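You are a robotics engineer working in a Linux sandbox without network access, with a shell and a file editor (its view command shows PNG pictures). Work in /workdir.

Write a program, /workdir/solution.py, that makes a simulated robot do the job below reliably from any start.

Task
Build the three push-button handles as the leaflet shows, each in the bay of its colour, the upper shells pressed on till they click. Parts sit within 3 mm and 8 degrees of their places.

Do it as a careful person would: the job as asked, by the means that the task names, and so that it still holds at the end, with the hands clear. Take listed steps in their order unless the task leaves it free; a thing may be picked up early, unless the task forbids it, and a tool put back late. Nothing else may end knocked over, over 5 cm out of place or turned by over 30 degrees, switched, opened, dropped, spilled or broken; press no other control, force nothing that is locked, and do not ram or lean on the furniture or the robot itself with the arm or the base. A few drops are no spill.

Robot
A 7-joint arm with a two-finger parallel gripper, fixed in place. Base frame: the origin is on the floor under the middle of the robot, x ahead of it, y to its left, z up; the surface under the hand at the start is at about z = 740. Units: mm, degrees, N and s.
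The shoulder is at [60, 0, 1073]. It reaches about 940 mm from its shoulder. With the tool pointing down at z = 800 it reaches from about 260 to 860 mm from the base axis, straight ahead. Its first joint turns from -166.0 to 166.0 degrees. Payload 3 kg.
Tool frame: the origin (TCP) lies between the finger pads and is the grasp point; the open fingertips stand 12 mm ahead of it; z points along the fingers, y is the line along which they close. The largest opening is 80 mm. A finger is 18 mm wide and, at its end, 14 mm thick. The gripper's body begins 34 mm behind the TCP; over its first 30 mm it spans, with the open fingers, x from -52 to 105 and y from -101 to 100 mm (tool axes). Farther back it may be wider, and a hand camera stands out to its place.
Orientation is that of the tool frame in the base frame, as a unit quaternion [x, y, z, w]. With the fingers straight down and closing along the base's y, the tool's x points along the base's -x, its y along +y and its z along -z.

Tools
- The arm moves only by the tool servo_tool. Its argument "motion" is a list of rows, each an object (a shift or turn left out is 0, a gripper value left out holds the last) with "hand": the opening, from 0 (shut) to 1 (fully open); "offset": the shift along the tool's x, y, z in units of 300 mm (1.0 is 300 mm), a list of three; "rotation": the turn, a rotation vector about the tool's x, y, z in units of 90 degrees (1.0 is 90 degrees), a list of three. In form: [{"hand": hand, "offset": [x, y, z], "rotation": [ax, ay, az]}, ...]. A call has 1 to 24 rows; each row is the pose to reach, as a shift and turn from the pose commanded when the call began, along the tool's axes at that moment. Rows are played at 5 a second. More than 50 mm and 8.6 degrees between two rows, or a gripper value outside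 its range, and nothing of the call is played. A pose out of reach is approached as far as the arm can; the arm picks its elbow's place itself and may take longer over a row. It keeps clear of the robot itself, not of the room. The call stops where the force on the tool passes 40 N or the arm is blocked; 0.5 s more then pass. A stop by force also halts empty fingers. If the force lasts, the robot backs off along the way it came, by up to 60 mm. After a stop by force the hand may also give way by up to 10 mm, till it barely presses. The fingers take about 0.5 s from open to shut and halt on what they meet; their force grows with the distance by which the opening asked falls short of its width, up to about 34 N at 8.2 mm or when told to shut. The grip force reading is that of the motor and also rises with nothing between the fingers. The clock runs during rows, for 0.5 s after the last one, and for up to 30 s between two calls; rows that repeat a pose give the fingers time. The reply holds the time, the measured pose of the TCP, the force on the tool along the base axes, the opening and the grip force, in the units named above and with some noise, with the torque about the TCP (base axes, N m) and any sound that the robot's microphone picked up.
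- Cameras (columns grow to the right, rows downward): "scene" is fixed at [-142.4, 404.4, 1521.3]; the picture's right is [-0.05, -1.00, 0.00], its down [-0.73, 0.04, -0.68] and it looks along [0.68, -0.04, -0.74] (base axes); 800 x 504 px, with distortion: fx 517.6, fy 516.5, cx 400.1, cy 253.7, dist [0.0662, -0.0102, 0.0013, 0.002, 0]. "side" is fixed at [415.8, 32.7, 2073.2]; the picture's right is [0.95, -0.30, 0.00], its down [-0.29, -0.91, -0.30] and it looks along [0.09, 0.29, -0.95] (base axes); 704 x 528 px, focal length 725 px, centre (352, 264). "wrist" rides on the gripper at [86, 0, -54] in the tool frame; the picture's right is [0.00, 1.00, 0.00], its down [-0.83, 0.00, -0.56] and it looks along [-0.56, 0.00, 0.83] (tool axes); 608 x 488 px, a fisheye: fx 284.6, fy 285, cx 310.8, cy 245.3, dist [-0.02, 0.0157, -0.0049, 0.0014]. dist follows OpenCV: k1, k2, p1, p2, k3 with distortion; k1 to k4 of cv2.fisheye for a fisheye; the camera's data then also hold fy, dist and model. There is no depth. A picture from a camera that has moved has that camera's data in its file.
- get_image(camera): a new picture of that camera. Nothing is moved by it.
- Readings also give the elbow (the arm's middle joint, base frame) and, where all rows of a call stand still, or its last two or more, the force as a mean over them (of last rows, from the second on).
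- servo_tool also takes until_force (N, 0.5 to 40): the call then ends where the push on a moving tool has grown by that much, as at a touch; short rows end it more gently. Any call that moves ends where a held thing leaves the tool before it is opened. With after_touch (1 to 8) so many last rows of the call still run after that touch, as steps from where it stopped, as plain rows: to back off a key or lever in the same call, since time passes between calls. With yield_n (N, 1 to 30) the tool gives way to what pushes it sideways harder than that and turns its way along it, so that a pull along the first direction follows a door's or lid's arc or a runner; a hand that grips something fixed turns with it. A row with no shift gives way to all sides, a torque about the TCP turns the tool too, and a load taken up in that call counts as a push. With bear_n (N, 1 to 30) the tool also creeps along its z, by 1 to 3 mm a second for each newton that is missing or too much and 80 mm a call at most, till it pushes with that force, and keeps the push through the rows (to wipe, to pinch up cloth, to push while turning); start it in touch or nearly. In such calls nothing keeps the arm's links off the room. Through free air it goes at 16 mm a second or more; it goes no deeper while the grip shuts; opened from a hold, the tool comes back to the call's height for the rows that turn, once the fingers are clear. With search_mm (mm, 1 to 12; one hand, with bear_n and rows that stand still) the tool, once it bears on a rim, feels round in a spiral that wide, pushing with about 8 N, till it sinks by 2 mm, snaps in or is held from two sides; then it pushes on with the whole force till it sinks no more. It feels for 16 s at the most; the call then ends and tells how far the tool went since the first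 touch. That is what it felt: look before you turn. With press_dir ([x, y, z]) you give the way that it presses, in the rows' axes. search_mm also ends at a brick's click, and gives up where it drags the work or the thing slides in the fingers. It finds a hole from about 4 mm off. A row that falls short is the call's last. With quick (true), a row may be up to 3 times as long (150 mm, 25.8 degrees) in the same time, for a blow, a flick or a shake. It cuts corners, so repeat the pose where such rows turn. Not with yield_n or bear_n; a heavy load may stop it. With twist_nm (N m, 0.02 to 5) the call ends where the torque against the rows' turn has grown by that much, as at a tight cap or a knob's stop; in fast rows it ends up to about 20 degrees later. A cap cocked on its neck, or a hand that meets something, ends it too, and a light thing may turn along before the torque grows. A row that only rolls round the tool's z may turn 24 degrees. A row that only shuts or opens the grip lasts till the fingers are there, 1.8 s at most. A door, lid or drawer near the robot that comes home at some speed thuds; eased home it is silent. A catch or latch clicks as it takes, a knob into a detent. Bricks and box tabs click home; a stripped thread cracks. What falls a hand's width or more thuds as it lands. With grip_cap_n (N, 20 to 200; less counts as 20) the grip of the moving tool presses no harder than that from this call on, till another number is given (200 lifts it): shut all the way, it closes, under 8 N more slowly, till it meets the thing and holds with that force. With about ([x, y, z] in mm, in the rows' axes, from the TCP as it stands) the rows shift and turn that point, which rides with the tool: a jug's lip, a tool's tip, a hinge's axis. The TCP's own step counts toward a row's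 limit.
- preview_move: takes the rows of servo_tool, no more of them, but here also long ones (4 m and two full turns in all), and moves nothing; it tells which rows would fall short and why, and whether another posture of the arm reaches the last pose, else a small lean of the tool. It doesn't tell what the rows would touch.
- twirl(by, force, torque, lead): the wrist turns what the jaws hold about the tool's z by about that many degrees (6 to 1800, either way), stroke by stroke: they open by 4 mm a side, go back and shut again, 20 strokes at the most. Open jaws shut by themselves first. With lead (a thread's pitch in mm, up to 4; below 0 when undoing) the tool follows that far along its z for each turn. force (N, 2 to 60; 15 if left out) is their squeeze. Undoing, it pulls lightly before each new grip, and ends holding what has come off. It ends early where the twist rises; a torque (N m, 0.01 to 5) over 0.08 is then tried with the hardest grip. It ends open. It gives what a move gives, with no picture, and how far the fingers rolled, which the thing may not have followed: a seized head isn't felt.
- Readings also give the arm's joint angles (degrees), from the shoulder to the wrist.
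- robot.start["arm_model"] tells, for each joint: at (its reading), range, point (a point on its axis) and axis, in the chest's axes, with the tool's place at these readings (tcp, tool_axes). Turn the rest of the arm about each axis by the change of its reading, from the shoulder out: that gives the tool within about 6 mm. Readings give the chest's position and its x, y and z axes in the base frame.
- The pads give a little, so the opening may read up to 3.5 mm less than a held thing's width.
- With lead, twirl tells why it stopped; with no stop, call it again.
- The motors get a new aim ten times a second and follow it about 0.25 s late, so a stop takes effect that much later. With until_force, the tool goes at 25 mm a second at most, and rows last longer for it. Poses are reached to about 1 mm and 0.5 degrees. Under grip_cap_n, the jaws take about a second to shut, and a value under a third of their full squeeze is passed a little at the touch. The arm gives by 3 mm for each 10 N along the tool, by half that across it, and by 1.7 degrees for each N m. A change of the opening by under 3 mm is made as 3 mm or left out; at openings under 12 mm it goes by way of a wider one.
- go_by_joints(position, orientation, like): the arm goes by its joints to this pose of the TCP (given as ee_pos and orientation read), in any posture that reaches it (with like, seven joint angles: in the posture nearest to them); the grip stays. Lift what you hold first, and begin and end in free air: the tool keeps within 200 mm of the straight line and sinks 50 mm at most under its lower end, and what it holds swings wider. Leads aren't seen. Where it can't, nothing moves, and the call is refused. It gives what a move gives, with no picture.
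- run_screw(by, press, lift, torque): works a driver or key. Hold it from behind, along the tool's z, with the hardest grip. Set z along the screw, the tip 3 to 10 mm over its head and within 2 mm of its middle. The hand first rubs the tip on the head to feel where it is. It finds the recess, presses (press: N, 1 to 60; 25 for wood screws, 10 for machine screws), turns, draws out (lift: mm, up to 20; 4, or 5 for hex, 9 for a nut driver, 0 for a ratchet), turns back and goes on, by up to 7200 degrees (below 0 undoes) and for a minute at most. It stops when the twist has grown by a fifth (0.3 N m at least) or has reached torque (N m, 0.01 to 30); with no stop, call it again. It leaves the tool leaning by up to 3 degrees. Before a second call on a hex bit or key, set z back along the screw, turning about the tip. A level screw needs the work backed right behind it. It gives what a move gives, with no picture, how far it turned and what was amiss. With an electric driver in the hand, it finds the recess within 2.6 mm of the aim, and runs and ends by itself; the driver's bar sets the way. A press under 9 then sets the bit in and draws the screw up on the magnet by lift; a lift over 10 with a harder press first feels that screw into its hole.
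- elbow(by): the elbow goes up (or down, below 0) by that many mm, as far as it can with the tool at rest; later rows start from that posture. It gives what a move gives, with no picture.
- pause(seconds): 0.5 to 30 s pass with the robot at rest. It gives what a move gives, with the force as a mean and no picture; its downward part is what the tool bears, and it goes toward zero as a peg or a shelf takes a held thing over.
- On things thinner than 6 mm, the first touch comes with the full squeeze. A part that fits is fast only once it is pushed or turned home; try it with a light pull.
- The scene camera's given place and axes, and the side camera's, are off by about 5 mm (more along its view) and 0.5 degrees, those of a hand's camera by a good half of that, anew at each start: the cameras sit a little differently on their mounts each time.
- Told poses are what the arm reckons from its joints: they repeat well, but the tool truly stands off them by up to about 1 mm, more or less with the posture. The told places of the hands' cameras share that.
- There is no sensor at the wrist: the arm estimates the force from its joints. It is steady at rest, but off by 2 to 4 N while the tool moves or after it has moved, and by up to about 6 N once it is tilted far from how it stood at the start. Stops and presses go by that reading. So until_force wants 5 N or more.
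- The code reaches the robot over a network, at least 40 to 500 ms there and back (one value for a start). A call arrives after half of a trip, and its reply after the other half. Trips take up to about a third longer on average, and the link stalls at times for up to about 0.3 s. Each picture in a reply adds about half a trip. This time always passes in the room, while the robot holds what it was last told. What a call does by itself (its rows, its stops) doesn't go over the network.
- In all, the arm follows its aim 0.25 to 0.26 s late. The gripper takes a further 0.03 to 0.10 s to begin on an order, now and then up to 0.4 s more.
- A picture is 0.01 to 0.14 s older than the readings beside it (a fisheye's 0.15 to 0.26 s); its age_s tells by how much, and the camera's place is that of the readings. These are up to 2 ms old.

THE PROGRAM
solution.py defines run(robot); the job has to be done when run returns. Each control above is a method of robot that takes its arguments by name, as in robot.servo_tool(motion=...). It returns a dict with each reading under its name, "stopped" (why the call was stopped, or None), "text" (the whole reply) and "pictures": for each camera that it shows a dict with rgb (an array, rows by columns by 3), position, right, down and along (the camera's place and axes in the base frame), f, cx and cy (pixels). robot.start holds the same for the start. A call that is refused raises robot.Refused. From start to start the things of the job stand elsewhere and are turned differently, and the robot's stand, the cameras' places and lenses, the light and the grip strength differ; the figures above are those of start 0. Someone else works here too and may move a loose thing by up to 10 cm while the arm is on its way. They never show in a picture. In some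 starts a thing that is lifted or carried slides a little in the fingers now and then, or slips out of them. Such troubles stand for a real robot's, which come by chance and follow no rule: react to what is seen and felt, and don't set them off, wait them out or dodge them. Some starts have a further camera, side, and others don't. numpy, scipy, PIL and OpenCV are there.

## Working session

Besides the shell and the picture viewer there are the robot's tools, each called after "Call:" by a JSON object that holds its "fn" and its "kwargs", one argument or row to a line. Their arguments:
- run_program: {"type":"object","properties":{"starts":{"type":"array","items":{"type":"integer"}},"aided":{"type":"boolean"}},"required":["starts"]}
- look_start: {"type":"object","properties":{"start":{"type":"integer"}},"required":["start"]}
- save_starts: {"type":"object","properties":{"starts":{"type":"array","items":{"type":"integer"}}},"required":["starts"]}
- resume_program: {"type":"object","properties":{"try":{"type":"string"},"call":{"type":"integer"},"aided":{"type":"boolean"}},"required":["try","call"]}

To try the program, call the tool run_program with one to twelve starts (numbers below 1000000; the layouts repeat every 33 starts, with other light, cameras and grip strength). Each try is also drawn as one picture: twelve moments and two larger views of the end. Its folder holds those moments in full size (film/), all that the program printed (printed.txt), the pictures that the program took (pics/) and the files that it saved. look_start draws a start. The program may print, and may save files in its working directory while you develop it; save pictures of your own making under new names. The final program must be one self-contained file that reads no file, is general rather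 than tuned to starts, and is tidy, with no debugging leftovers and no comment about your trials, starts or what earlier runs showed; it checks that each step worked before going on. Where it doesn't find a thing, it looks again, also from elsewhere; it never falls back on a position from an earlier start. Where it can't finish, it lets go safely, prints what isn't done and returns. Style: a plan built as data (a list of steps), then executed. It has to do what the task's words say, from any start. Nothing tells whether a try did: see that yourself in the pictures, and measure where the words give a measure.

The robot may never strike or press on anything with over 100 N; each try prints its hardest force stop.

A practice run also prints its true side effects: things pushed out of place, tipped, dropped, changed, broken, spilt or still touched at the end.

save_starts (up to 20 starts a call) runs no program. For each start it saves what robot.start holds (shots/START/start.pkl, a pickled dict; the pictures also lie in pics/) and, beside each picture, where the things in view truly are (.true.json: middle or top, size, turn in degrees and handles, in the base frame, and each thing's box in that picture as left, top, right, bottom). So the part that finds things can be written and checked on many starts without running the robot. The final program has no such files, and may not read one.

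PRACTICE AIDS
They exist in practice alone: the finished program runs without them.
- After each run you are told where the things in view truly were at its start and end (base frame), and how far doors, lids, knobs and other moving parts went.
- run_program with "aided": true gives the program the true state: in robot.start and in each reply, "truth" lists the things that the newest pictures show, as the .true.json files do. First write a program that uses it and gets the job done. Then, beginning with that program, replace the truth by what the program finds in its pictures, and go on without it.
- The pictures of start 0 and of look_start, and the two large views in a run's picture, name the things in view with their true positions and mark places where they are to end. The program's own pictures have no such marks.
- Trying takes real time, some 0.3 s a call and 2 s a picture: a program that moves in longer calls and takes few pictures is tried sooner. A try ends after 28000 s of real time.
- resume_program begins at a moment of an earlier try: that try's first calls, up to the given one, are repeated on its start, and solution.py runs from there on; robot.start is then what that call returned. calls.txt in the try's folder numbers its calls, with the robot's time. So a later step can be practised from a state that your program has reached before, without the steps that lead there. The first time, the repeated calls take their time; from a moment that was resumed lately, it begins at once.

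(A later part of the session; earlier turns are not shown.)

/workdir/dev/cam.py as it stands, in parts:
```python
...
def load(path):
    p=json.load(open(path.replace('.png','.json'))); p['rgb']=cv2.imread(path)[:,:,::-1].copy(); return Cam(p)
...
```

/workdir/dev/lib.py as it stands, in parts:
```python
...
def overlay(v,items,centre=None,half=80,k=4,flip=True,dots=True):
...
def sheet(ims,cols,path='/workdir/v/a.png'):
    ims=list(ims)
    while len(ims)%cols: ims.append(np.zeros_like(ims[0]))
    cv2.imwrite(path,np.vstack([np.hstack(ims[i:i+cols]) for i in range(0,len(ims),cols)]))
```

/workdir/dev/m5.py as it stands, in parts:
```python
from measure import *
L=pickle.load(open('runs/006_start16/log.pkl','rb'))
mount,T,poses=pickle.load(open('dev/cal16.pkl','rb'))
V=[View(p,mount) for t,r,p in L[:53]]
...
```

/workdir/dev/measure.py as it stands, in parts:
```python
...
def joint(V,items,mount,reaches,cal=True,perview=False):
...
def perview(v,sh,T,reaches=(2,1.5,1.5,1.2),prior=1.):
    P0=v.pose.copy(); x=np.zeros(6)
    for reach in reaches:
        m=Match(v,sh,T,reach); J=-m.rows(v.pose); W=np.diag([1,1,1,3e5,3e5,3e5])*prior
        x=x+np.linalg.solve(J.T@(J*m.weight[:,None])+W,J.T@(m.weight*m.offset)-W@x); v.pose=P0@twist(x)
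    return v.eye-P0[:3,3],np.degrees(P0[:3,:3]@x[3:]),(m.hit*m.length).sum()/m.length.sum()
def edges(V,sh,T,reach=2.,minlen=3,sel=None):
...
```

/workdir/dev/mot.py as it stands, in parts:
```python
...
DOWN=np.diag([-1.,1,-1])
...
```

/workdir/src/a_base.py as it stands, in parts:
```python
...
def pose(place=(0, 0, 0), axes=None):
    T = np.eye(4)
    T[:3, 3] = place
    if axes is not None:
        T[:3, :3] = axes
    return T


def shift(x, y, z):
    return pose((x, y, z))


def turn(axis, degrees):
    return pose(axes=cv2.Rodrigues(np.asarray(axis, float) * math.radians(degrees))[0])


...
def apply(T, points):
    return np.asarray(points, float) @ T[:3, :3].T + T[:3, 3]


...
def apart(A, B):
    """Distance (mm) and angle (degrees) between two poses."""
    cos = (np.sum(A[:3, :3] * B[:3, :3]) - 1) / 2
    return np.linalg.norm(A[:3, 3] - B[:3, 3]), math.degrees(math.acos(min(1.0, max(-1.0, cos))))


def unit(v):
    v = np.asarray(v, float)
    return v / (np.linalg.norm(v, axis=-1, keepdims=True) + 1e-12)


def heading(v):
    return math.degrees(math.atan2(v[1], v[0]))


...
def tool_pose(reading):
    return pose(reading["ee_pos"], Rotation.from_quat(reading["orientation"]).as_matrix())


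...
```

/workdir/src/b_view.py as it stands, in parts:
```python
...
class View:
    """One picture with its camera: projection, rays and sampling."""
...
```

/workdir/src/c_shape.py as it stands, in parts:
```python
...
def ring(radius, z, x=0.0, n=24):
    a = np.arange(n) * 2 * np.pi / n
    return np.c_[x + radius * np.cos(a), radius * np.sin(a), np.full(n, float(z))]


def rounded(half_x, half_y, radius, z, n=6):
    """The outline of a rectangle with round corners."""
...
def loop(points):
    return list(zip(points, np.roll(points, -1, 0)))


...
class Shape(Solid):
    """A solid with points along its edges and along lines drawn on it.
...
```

View /workdir/v/a.png

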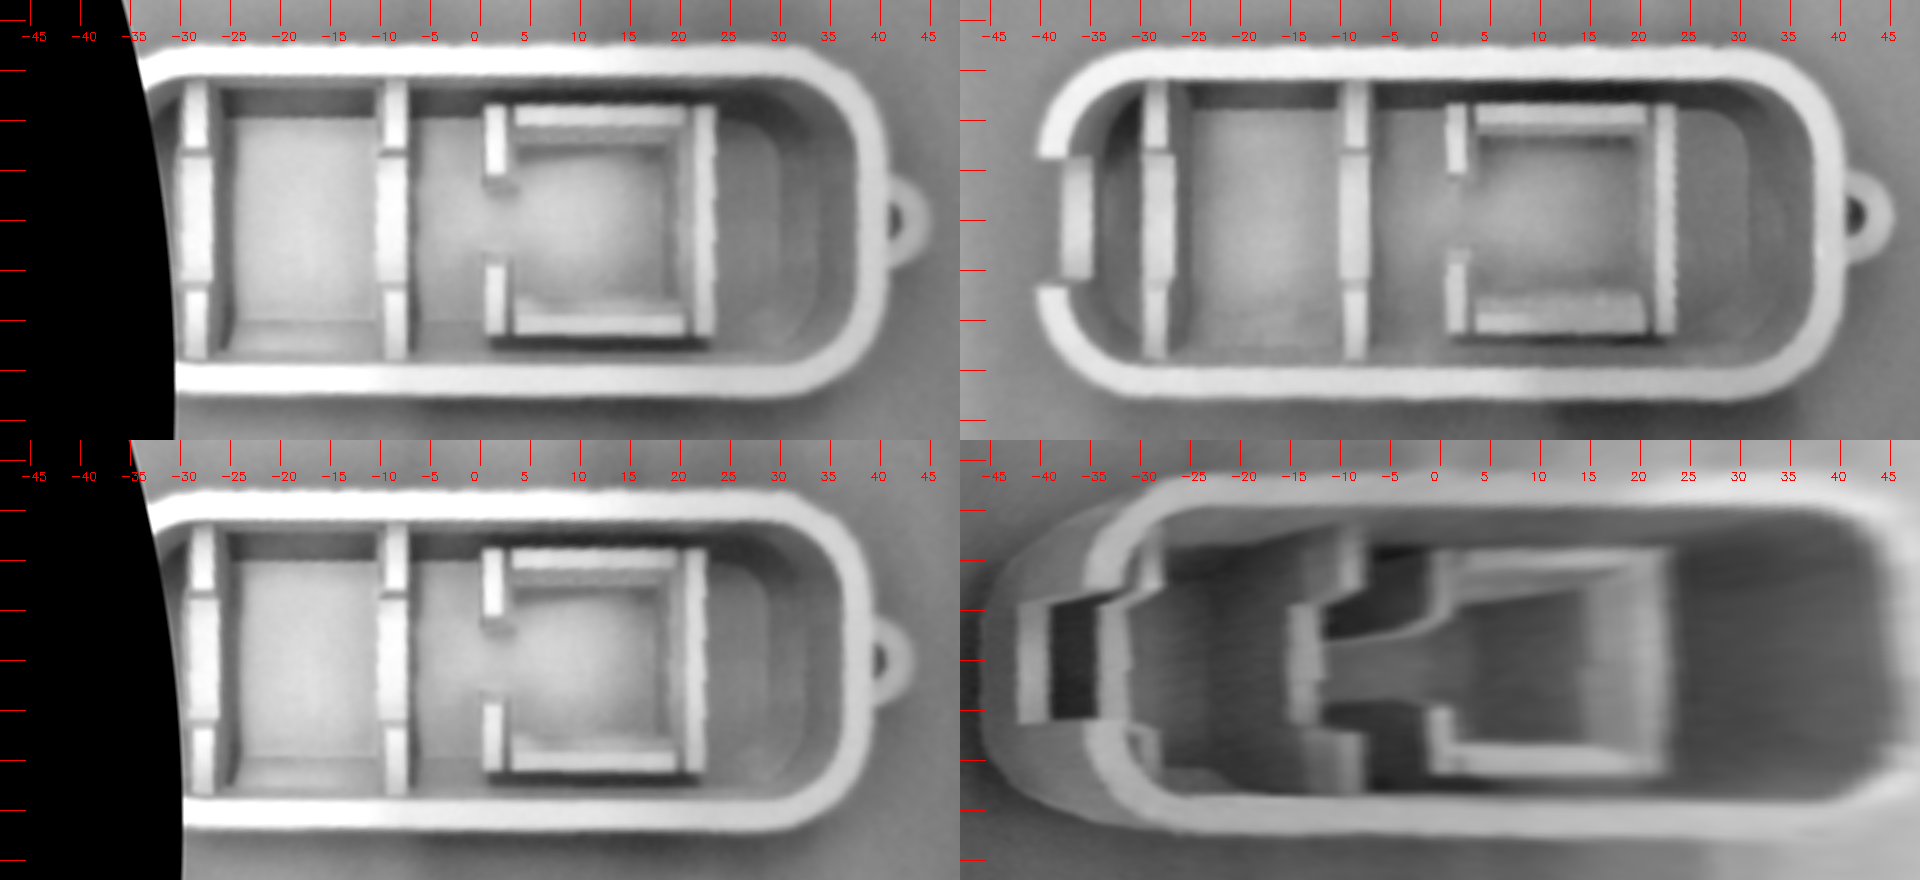

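```bash
cd /workdir && cat > src/d_models.py <<'EOF'
# ---------------------------------------------------------------- the kit
# Each part's frame is that of the finished handle: x away from the colour label, z up.

COLOURS = ("red", "yellow", "teal")
BAY_Y = {"red": 62.0, "yellow": 0.0, "teal": -62.0}
PLATE = 8.0


def rectangle(xs, ys, z):
    return loop(np.array([(xs[0], ys[0], z), (xs[1], ys[0], z), (xs[1], ys[1], z), (xs[0], ys[1], z)], float))


def shell_skin(height):
    """A shell's outside with its round back at z = 0."""
    insets = [(6 - 6 * math.sin(a), 6 - 6 * math.cos(a)) for a in np.radians((0, 25, 47, 68, 90))]
    return np.vstack([rounded(39 - d, 17 - d, 11 - d, z) for d, z in insets + [(0, height)]])


def shell_walls(z0, z1):
    return ([box((-32, 32), (14.2 * s, 16.8 * s), (z0, z1)) for s in (1, -1)]
            + [box((36.2, 38.8), (-11, 11), (z0, z1))]
            + [box((-38.8, -36.2), (6.5 * s, 11 * s), (z0, z1)) for s in (1, -1)])


def inner_rim(z):
    return [(a, b) for a, b in loop(rounded(36, 14, 8, z)) if a[0] + b[0] > -71.9]


def in_notch(points):
    return (points[:, 0] < -38) & (np.abs(points[:, 1]) < 6.3)


def lower_shell():
    ribs = [((x + d, 7.2 * s, 12), (x + d, 13.5 * s, 12)) for x in (-28.5, -8.5) for d in (-1.1, 1.1) for s in (1, -1)]
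    ribs += [((x + d, -6, 9), (x + d, 6, 9)) for x in (-28.5, -8.5, -37.5) for d in (-1.5, 1.5)]
    ribs += [((-38.9, 6.3 * s, 15), (-36, 6.3 * s, 15)) for s in (1, -1)]
    pocket = [((23.5, -11, 12), (23.5, 11, 12)), ((21.4, -8, 12), (21.4, 8, 12))]
    for s in (1, -1):
        pocket += [((4, y * s, 12), (20, y * s, 12)) for y in (9.4, 11.5)]
        pocket += [((x, 4.5 * s, 12), (x, 11 * s, 12)) for x in (0.5, 2.6)]
    eye = np.vstack([ring(4.5, z, 41.5, 12) for z in (6, 10)])
    return Shape([shell_skin(15), eye], [(inner_rim(15) + ribs + pocket, Z)], step=2,
                 skip=lambda p: in_notch(p) & (p[:, 2] > 9),
                 screens=shell_walls(4, 14.9) + [box((-35, 35), (-13, 13), (1, 4)), box((-38.8, -36), (-7, 7), (4, 8.9))])


def upper_shell():
    skin = shell_skin(18) * (1, 1, -1) + (0, 0, 18)
    notch = [((-39, -6.3, 6.3), (-39, 6.3, 6.3))] + [((-39, 6.3 * s, 0), (-39, 6.3 * s, 6.3)) for s in (1, -1)]
    hole = loop(ring(7.7, 18, 12))
    return Shape([skin], [(hole, Z), (notch, -X), (inner_rim(0), -Z)], step=2,
                 skip=lambda p: in_notch(p) & (p[:, 2] < 6))


def socket():
    return Shape([box((-18, 18), (-6, 6), (-6, 6)), box((-14, -11), (-9, 9), (-9, 9))])


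def catch():
    mouth = rectangle((-4, 4), (-4, 4), 19)
    foot = rectangle((-3.2, 3.2), (-3.2, 3.2), 0)
    return Shape([box((-8, 8), (-8, 8), (0, 19)), box((-13.6, -7), (-3, 3), (0, 12))], [(mouth, Z), (foot, -Z)])


def button():
    return Shape([np.vstack([ring(r, z) for r, z in rings]) for rings in (
        ((2, 0), (2.8, 1), (2.8, 9)), ((9.5, 8), (9.5, 10.5)), ((7, 9), (7, 18.5), (5.5, 20)))])


def jig():
    pieces, labels = [box((-62, 62), (-100, 100), (-PLATE, 0))], []
    wall = ((0, 0), (0, 8), (1.2, 10.2), (4, 10.2), (4, 0))
    for y in BAY_Y.values():
        labels += rectangle((-58.5, -46.5), (y - 16, y + 16), 0.3)
        pieces.append([(-39.5 - d, y + w, z) for d, z in wall for w in (-18, 18)])
        for s in (1, -1):
            pieces += [[(e * x, y + s * (17.5 + d), z) for d, z in wall for x in (17.7, 42.5)] for e in (1, -1)]
            pieces.append([(39.5 + d, y + s * w, z) for d, z in wall for w in (6, 18)])
    return Shape(pieces, [(labels, Z)], step=2.5, skip=lambda p: p[:, 2] < -1)


SHAPES = {"lower": lower_shell(), "socket": socket(), "catch": catch(), "button": button(), "upper": upper_shell()}
JIG = jig()

EOF
cat > dev/m6.py <<'EOF'
from measure import *
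L=pickle.load(open('runs/006_start16/log.pkl','rb'))
mount,T,poses=pickle.load(open('dev/cal16.pkl','rb'))
V=[View(p,mount) for t,r,p in L[:53]]
ims=[]
for k,idx,Ts,half in [('lower',range(18,23),[shift(469.6,-38.4,740)@turn(Z,-6)],100),('upper',range(28,33),[shift(683,134,749)@turn(Z,70)],100),
   ('button',range(23,28),[shift(508,92,740)],40),('socket',range(38,43),[shift(479,-296,748)@turn(Z,a)@turn(Y,6) for a in (8,188)],55),('catch',range(43,48),[shift(419,-371,740)@turn(Z,a)@shift(3,0,0) for a in (71,251)],45)]:
    sh=SHAPES[k]; best=None
    for T in Ts:
        it=[[sh,T,idx]]; joint(V,it,mount,[10,8,6,4,3,2,2],cal=False); T=it[0][1]
        s=np.mean([perview(V[i],sh,T,prior=5)[2] for i in idx]); 
        if best is None or s>best[0]: best=(s,T)
    s,T=best; it=[[sh,T,idx]]; joint(V,it,mount,[2],cal=False); [perview(V[i],sh,T,prior=5) for i in idx]
    print(k,s,T[:3,3],heading(T[:3,0]),T[:3,2])
    if k in('lower','socket','catch','upper'): edges([V[i] for i in idx],sh,T,minlen=5.9,reach=3)
    ims+=[overlay(V[i],[(sh,T)],half=half,k=220/half) for i in list(idx)[1:]]
sheet(ims[4:],4)
EOF
python3 dev/m6.py
```

```text
lower 0.6621251555928165 [469.53 -38.3  740.06] -5.917971205262788 [-0.   -0.01  1.  ]
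[ 0. 14. 15.] x d [ 0.   -0.11  0.09] q 0.78 w 526
[  0. -14.  15.] x d [-0.    0.11  0.24] q 0.75 w 503
[36. -0. 15.] y d [ 0.   -0.    0.13] q 0.91 w 117
[-29.6   10.35  12.  ] y d [-0.13 -0.   -0.03] q 0.69 w 47
[-29.6  -10.35  12.  ] y d [-0.05  0.    0.01] q 0.71 w 49
[-27.4   10.35  12.  ] y d [ 0.05 -0.   -0.16] q 0.83 w 57
[-27.4  -10.35  12.  ] y d [ 0.01  0.   -0.12] q 0.79 w 55
[-9.6  10.35 12.  ] y d [-0.01 -0.   -0.27] q 0.70 w 46
[ -9.6  -10.35  12.  ] y d [ 0.   -0.   -0.11] q 0.87 w 59
[-7.4  10.35 12.  ] y d [ 0.11 -0.   -0.13] q 0.83 w 54
[ -7.4  -10.35  12.  ] y d [ 0.04 -0.    0.01] q 0.93 w 62
[-30.   0.   9.] y d [-0.57  0.    0.25] q 0.26 w 36
[-27.   0.   9.] y d [-0.33 -0.    0.29] q 0.52 w 74
[-10.   0.   9.] y d [-0.52 -0.    0.22] q 0.40 w 55
[-7.  0.  9.] y d [-0.33  0.    0.42] q 0.48 w 65
[-39.   0.   9.] y d [-0.05 -0.    0.25] q 0.71 w 70
[-36.   0.   9.] y d [0.17 0.   0.38] q 0.51 w 48
[23.5  0.  12. ] y d [-0.04  0.   -0.32] q 0.70 w 166
[21.4  0.  12. ] y d [-0.17 -0.    0.61] q 0.71 w 125
[12.   9.4 12. ] x d [0.   0.06 0.18] q 0.83 w 152
[12.  11.5 12. ] x d [ 0.    0.12 -0.7 ] q 0.74 w 111
[ 0.5   7.75 12.  ] y d [ 0.08 -0.   -0.67] q 0.58 w 43
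[ 2.6   7.75 12.  ] y d [-0.08 -0.   -0.2 ] q 0.64 w 47
[12.  -9.4 12. ] x d [0.   0.03 0.46] q 0.65 w 92
[ 12.  -11.5  12. ] x d [ 0.   -0.09 -0.64] q 0.80 w 113
[ 0.5  -7.75 12.  ] y d [ 0.02 -0.   -0.25] q 0.61 w 43
[ 2.6  -7.75 12.  ] y d [-0.13 -0.   -0.21] q 0.58 w 41
[ 0. 17. 15.] x d [-0.   -0.02 -0.11] q 0.73 w 491
[ -0. -17.  15.] x d [-0.    0.01 -0.02] q 0.80 w 540
[39. -0. 15.] y d [ 0.26 -0.   -0.41] q 0.62 w 78
[  0.   -13.54   0.56] x d [0.   0.39 0.54] q 0.17 w 23
upper 0.47263250237595394 [683.32 133.8  748.15] 69.76647288038733 [ 0.01 -0.01  1.  ]
[ -0. -17.   0.] x d [0.  0.4 0. ] q 0.37 w 27
[ 0. 17. 12.] x d [-0.    0.01 -0.28] q 0.91 w 309
[ 0. 17.  0.] x d [-0.    0.09  0.07] q 0.49 w 124
[36.9  12.47  6.  ] z d [-0.09 -0.08 -0.  ] q 0.61 w 15
[35.54 -0.   17.44] y d [-0.66  0.    0.18] q 0.76 w 30
[ -0.   -16.56  14.25] x d [-0.    0.19 -0.9 ] q 0.25 w 80
[ 0.   15.39 16.09] x d [-0.   -0.04 -0.03] q 0.93 w 65
[-38.56   0.    14.25] y d [0.1  0.   0.28] q 0.74 w 50
[  0.   -13.54  17.44] x d [0.   0.07 0.02] q 0.86 w 196
button 0.7084518951994617 [507.47  91.41 740.27] -4.753983197210383 [ 0.01 -0.01  1.  ]
socket 0.596747757996862 [ 478.54 -296.14  747.75] -172.01902077112211 [-0.12  0.02  0.99]
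[ 1.09 -6.   -6.  ] x d [0.   0.19 0.31] q 0.42 w 89
[18. -6.  0.] z d [-0.06  0.41  0.  ] q 0.50 w 17
[ 1.09 -6.    6.  ] x d [-0.    0.05  0.03] q 0.78 w 189
[18.  6.  0.] z d [-0.14  0.04 -0.  ] q 0.50 w 25
[18.  0.  6.] y d [-0.05  0.   -0.19] q 0.74 w 79
[-18.   0.   6.] y d [-0.01 -0.   -0.43] q 0.48 w 51
[1.09 6.   6.  ] x d [ 0.   -0.04 -0.07] q 0.81 w 315
[-11.  -9.   0.] z d [-0.01  0.12  0.  ] q 0.56 w 30
[-14.  -9.   0.] z d [-0.04  0.19 -0.  ] q 0.42 w 30
[-11.   9.   0.] z d [-0.01 -0.09 -0.  ] q 0.55 w 44
[-11.   0.   9.] y d [-0.03  0.   -0.02] q 0.76 w 112
[-14.   0.   9.] y d [0.14 0.   0.3 ] q 0.57 w 117
catch 0.7094801799841763 [ 417.1  -373.91  740.29] -109.05263342970193 [ 0.   -0.01  1.  ]
[-0. -4. 19.] x d [ 0.   -0.26  0.01] q 0.45 w 46
[ 4. -0. 19.] y d [0.26 0.   0.04] q 0.52 w 53
[ 0.  4. 19.] x d [0.   0.18 0.09] q 0.42 w 42
[-4.  0. 19.] y d [-0.23  0.    0.01] q 0.44 w 44
[-8. -0.  0.] y d [-0.09 -0.    0.04] q 0.83 w 27
[-0. -8.  0.] x d [ 0.   -0.01 -0.03] q 0.95 w 109
[ 8. -0.  0.] y d [-0.02  0.   -0.01] q 0.75 w 50
[ 8.  -8.   9.5] z d [ 0.03  0.   -0.  ] q 0.85 w 115
[-8.  -8.   9.5] z d [-0.1   0.02 -0.  ] q 0.80 w 76
[-0. -8. 19.] x d [-0.   -0.08 -0.03] q 0.80 w 121
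[8.  8.  9.5] z d [-0.   -0.02  0.  ] q 0.66 w 56
[ 8.  0. 19.] y d [ 0.06  0.   -0.05] q 0.87 w 179
[-8.   8.   9.5] z d [-0.08  0.01 -0.  ] q 0.80 w 24
[-8. -0. 19.] y d [-0.09  0.    0.01] q 0.87 w 127
[ 0.  8. 19.] x d [-0.    0.06  0.11] q 0.83 w 164
[-13.6   0.    0. ] y d [0.1  0.   0.25] q 0.74 w 21
[-13.6  -3.    6. ] z d [0.32 0.29 0.  ] q 0.48 w 27
[-13.6   0.   12. ] y d [ 0.25 -0.   -0.35] q 0.43 w 16
```

View /workdir/v/a.png

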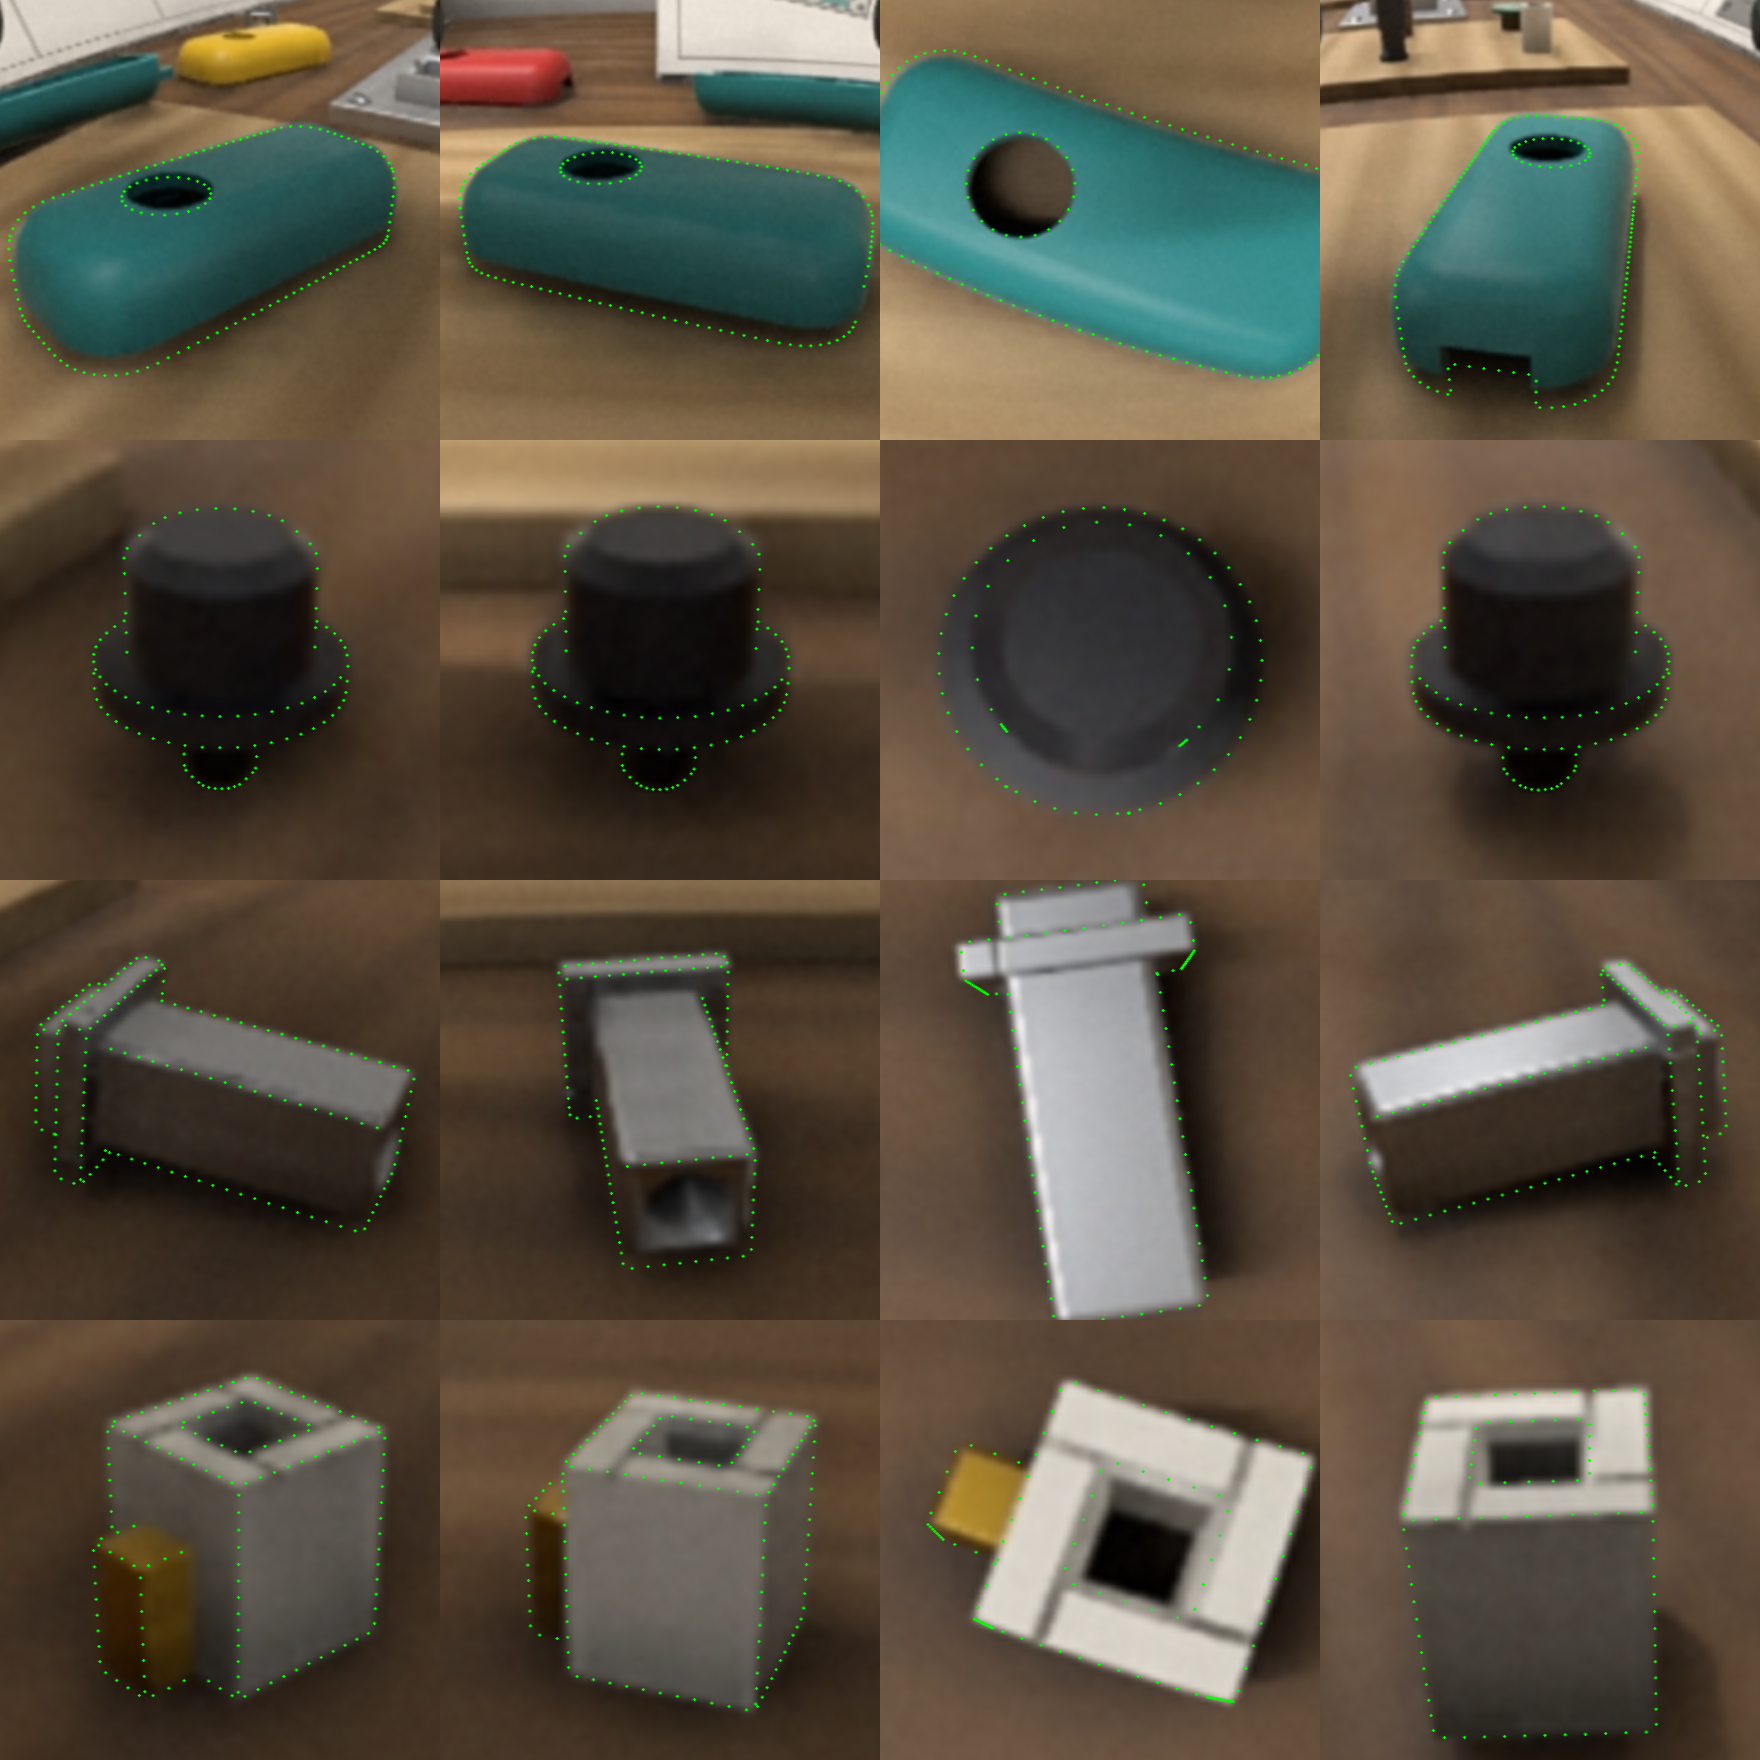

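```bash
cd /workdir && python3 - <<'EOF'
s=open('src/d_models.py').read()
a=s.index('def upper_shell'); b=s.index('def socket')
s=s[:a]+'''def upper_shell():
    skin = shell_skin(15) * (1, 1, -1) + (0, 0, 15)
    lip = np.vstack([rounded(35, 13.5, 8, z, 3) for z in (-3, 1)])
    notch = [((-39, -6.3, 6.3), (-39, 6.3, 6.3))] + [((-39, 6.3 * s, 0), (-39, 6.3 * s, 6.3)) for s in (1, -1)]
    hole = loop(ring(7.9, 15, 12))
    return Shape([skin, lip], [(hole, Z), (notch, -X)], step=2, screens=[skin],
                 skip=lambda p: (in_notch(p) & (p[:, 2] < 6)) | (p[:, 2] < -0.1))


'''+s[b:]
s=s.replace("mouth = rectangle((-4, 4), (-4, 4), 19)","mouth = rectangle((-4.2, 4.2), (-4.2, 4.2), 19)").replace("box((-13.6, -7), (-3, 3), (0, 12))","box((-13.4, -7), (-2.8, 2.8), (0, 11.7))")
s=s.replace("for x in (-28.5, -8.5, -37.5) for d in (-1.5, 1.5)]","for x in (-29, -9, -37.5) for d in (-1.5, 1.5)]").replace("-6, 9), (x + d, 6, 9))","-6, 9.2), (x + d, 6, 9.2))")
s=s.replace("((23.5, -11, 12), (23.5, 11, 12)), ((21.4, -8, 12), (21.4, 8, 12))","((23.5, -11, 11.6), (23.5, 11, 11.6)), ((21.4, -8, 12.4), (21.4, 8, 12.4))")
s=s.replace("[((4, y * s, 12), (20, y * s, 12)) for y in (9.4, 11.5)]","[((4, y * s, z), (20, y * s, z)) for y, z in ((9.4, 12.4), (11.5, 11.5))]")
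s=s.replace("[((x, 4.5 * s, 12), (x, 11 * s, 12)) for x in (0.5, 2.6)]","[((x, 4.5 * s, z), (x, 11 * s, z)) for x, z in ((0.5, 11.5), (2.6, 12.2))]")
open('src/d_models.py','w').write(s)
EOF
cat > src/g_kin.py <<'EOF'
# ---------------------------------------------------------------- the arm's joints


class Kinematics:
    """The arm's links for any joint angles, and joint angles with the elbow up for any tool pose."""

    def __init__(self, start):
        model = start["arm_model"]
        chest = pose(start["chest position"], np.array(start["chest axes"], float).T)
        self.at = np.radians(model["at"])
        self.range = np.radians(model["range"])
        self.axes = unit(np.array(model["axis"]) @ chest[:3, :3].T)
        self.points = apply(chest, model["point"])
        self.tool = tool_pose(start)
        self.cross = np.cross(np.eye(3)[None], self.axes[:, None])
        self.shoulder = self.points[0]

    def chain(self, q):
        """For postures q (n x 7, radians): the joints' points and axes, and the tool's poses."""
        angle = (q - self.at)[..., None, None]
        turns = np.eye(3) + np.sin(angle) * self.cross + (1 - np.cos(angle)) * (self.cross @ self.cross)
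        R, t = np.tile(np.eye(3), (len(q), 1, 1)), np.zeros((len(q), 3))
        points, axes = np.empty((len(q), 7, 3)), np.empty((len(q), 7, 3))
        for j in range(7):
            points[:, j], axes[:, j] = R @ self.points[j] + t, R @ self.axes[j]
            R = R @ turns[:, j]
            t = points[:, j] - R @ self.points[j]
        T = np.tile(np.eye(4), (len(q), 1, 1))
        T[:, :3, :3], T[:, :3, 3] = R @ self.tool[:3, :3], R @ self.tool[:3, 3] + t
        return points, axes, T

    def solve(self, goals):
        """Postures for tool poses, and whether each one reaches its pose."""
        goals = np.asarray(goals).reshape(-1, 4, 4)
        out = goals[:, :3, 3] - 200 * goals[:, :3, 2] - self.shoulder
        q = np.tile(np.radians([0.0, 30, 0, 100, 0, 50, 0]), (len(goals), 1))
        q[:, 0] = np.arctan2(out[:, 1], out[:, 0])
        rest = self.chain(q)[2][:, :3, :3].transpose(0, 2, 1) @ goals[:, :3, :3]
        roll = np.arctan2(rest[:, 1, 0] - rest[:, 0, 1], rest[:, 0, 0] + rest[:, 1, 1])
        middle = self.range[6].mean()
        q[:, 6] = (roll - middle + np.pi) % (2 * np.pi) - np.pi + middle
        low, high = self.range[:, 0] + 0.06, self.range[:, 1] - 0.06
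        low[3] = math.radians(31)
        free = [0, 1, 3, 4, 5, 6]
        for step in range(21):
            points, axes, T = self.chain(q)
            error = np.c_[goals[:, :3, 3] - T[:, :3, 3],
                          200 * Rotation.from_matrix(goals[:, :3, :3] @ T[:, :3, :3].transpose(0, 2, 1)).as_rotvec()]
            if step == 20 or np.abs(error).max() < 0.02:
                break
            J = np.concatenate([np.cross(axes, T[:, None, :3, 3] - points), 200 * axes], 2)[:, free]
            move = np.linalg.solve(J @ J.transpose(0, 2, 1) + 30 * np.eye(6), J @ error[..., None])[..., 0]
            q[:, free] += move / np.maximum(1, np.abs(move).max(1, keepdims=True) / 0.5)
            q = np.clip(q, low, high)
        return q, np.abs(error).max(1) < 0.5

EOF
cat > dev/k1.py <<'EOF'
from lib import *
st=pickle.load(open('shots/16/start.pkl','rb')); K=Kinematics(st)
L=pickle.load(open('runs/006_start16/log.pkl','rb'))
q=np.radians([r['joint angles'] for t,r,p in L]); T=K.chain(q)[2]
e=np.array([apart(a,tool_pose(r)) for a,(t,r,p) in zip(T,L)]); print(e.mean(0),e.max(0))
G=np.array([tool_pose(r) for t,r,p in L[:53]]); t=time.time(); q,ok=K.solve(G); print(time.time()-t,ok.mean()); print(np.degrees(q[:10]))
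for tilt in (0,10,20,30,35,40,45,50):
    rs=np.arange(760,920,2.); G=[shift(60+r,0,755)@turn(Y,-tilt)@DOWN for r in rs]; q,ok=K.solve(G); print(tilt,rs[ok].max(),ok.sum(),np.degrees(q[ok][-1]))
G=[shift(600,0,755)@turn(Z,a)@DOWN for a in range(-180,181,20)]; q,ok=K.solve(G); print(ok,np.degrees(q[:,6]))
G=[shift(600,0,755)@turn(Z,a)@turn(Y,-45)@DOWN for a in range(-180,181,20)]; q,ok=K.solve(G); print(ok,np.degrees(q))
G=np.tile(G,(50,1,1)); t=time.time(); K.solve(G); print(time.time()-t)
EOF
python3 dev/k1.py
```

```text
[0.57 0.1 ] [1.39 0.22]
0.01257944107055664 0.9056603773584906
[[ -10.23   23.74    0.    116.92    0.28   39.35   79.38]
 [  -8.76   26.96    0.    111.45   -0.35   41.54   36.88]
 [  -6.32   28.03    0.    109.57   -0.01   42.53   -6.67]
 [  -4.02   26.07    0.    113.09    0.38   40.6   -49.24]
 [  -3.2    22.39    0.    119.05   -0.03   38.57  -93.18]
 [ -13.66   25.83    0.    112.34   25.44   49.93 -121.5 ]
 [  -0.54   16.62    0.    138.42   46.65    0.03  -47.2 ]
 [  -0.24   22.93    0.    117.9   -29.45   42.81  112.2 ]
 [ -14.54   26.29    0.    112.61   19.75   46.68   61.14]
 [  -5.76   38.16    0.     90.35   -1.4    66.39   -5.28]]
0 798.0 20 [-0.   81.62  0.   31.55  0.01 66.85 -0.02]
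10 828.0 35 [-0.   80.97  0.   35.52  0.01 53.53 -0.02]
20 854.0 48 [-0.   82.91  0.   35.56  0.01 41.54 -0.02]
30 874.0 58 [ 0.   86.29  0.   33.73  0.02 29.99 -0.03]
35 880.0 61 [ 0.   86.83  0.   35.22  0.03 22.97 -0.04]
40 886.0 64 [ 0.   90.48  0.   31.08  0.03 18.46 -0.04]
45 888.0 65 [ 0.   91.5   0.   31.97  0.05 11.55 -0.06]
50 888.0 65 [ 0.01 93.27  0.   31.6   0.08  5.15 -0.09]
[ True  True False False  True  True  True  True  True  True  True  True  True  True  True  True  True  True  True] [-180.01 -200.02 -205.56  115.56   99.94   79.93   59.93   39.94   19.95   -0.04  -20.03  -40.01  -60.    -79.98  -99.98 -119.98 -139.98 -159.99 -180.01]
[ True  True  True False False False False False False False False  True  True  True  True  True  True  True  True] [[  -0.02   54.07    0.     83.52   -0.03   87.39 -180.02]
 [   4.08   52.86    0.     86.06  -11.24   85.03 -190.43]
 [   7.6    49.69    0.     92.79  -22.74   78.61 -199.44]
 [  10.03   45.5     0.    101.75  -35.28   69.57  115.56]
 [  10.9    41.16    0.    111.08  -50.07   59.43  115.56]
 [   9.91   37.39    0.    119.16  -68.34   49.5   115.56]
 [   7.23   34.67    0.    124.75  -90.62   40.67  115.56]
 [   3.72   33.22    0.    127.23 -116.55   33.1   115.56]
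 [  11.96   45.7     0.    138.04   30.1   -29.56    2.67]
 [  -0.01   44.58    0.    142.02   -0.03  -29.56   -0.  ]
 [ -11.98   45.7     0.    138.04  -30.17  -29.56   -2.67]
 [  -3.76   33.21    0.    127.25  116.56   33.15 -154.97]
 [  -7.27   34.66    0.    124.77   90.61   40.71 -150.19]
 [  -9.96   37.38    0.    119.17   68.31   49.53 -148.47]
 [ -10.94   41.15    0.    111.1    50.04   59.46 -149.68]
 [ -10.07   45.49    0.    101.76   35.24   69.59 -153.79]
 [  -7.64   49.69    0.     92.78   22.69   78.63 -160.58]
 [  -4.12   52.86    0.     86.06   11.18   85.04 -169.61]
 [  -0.02   54.07    0.     83.52   -0.03   87.39 -180.02]]
0.10227823257446289
```

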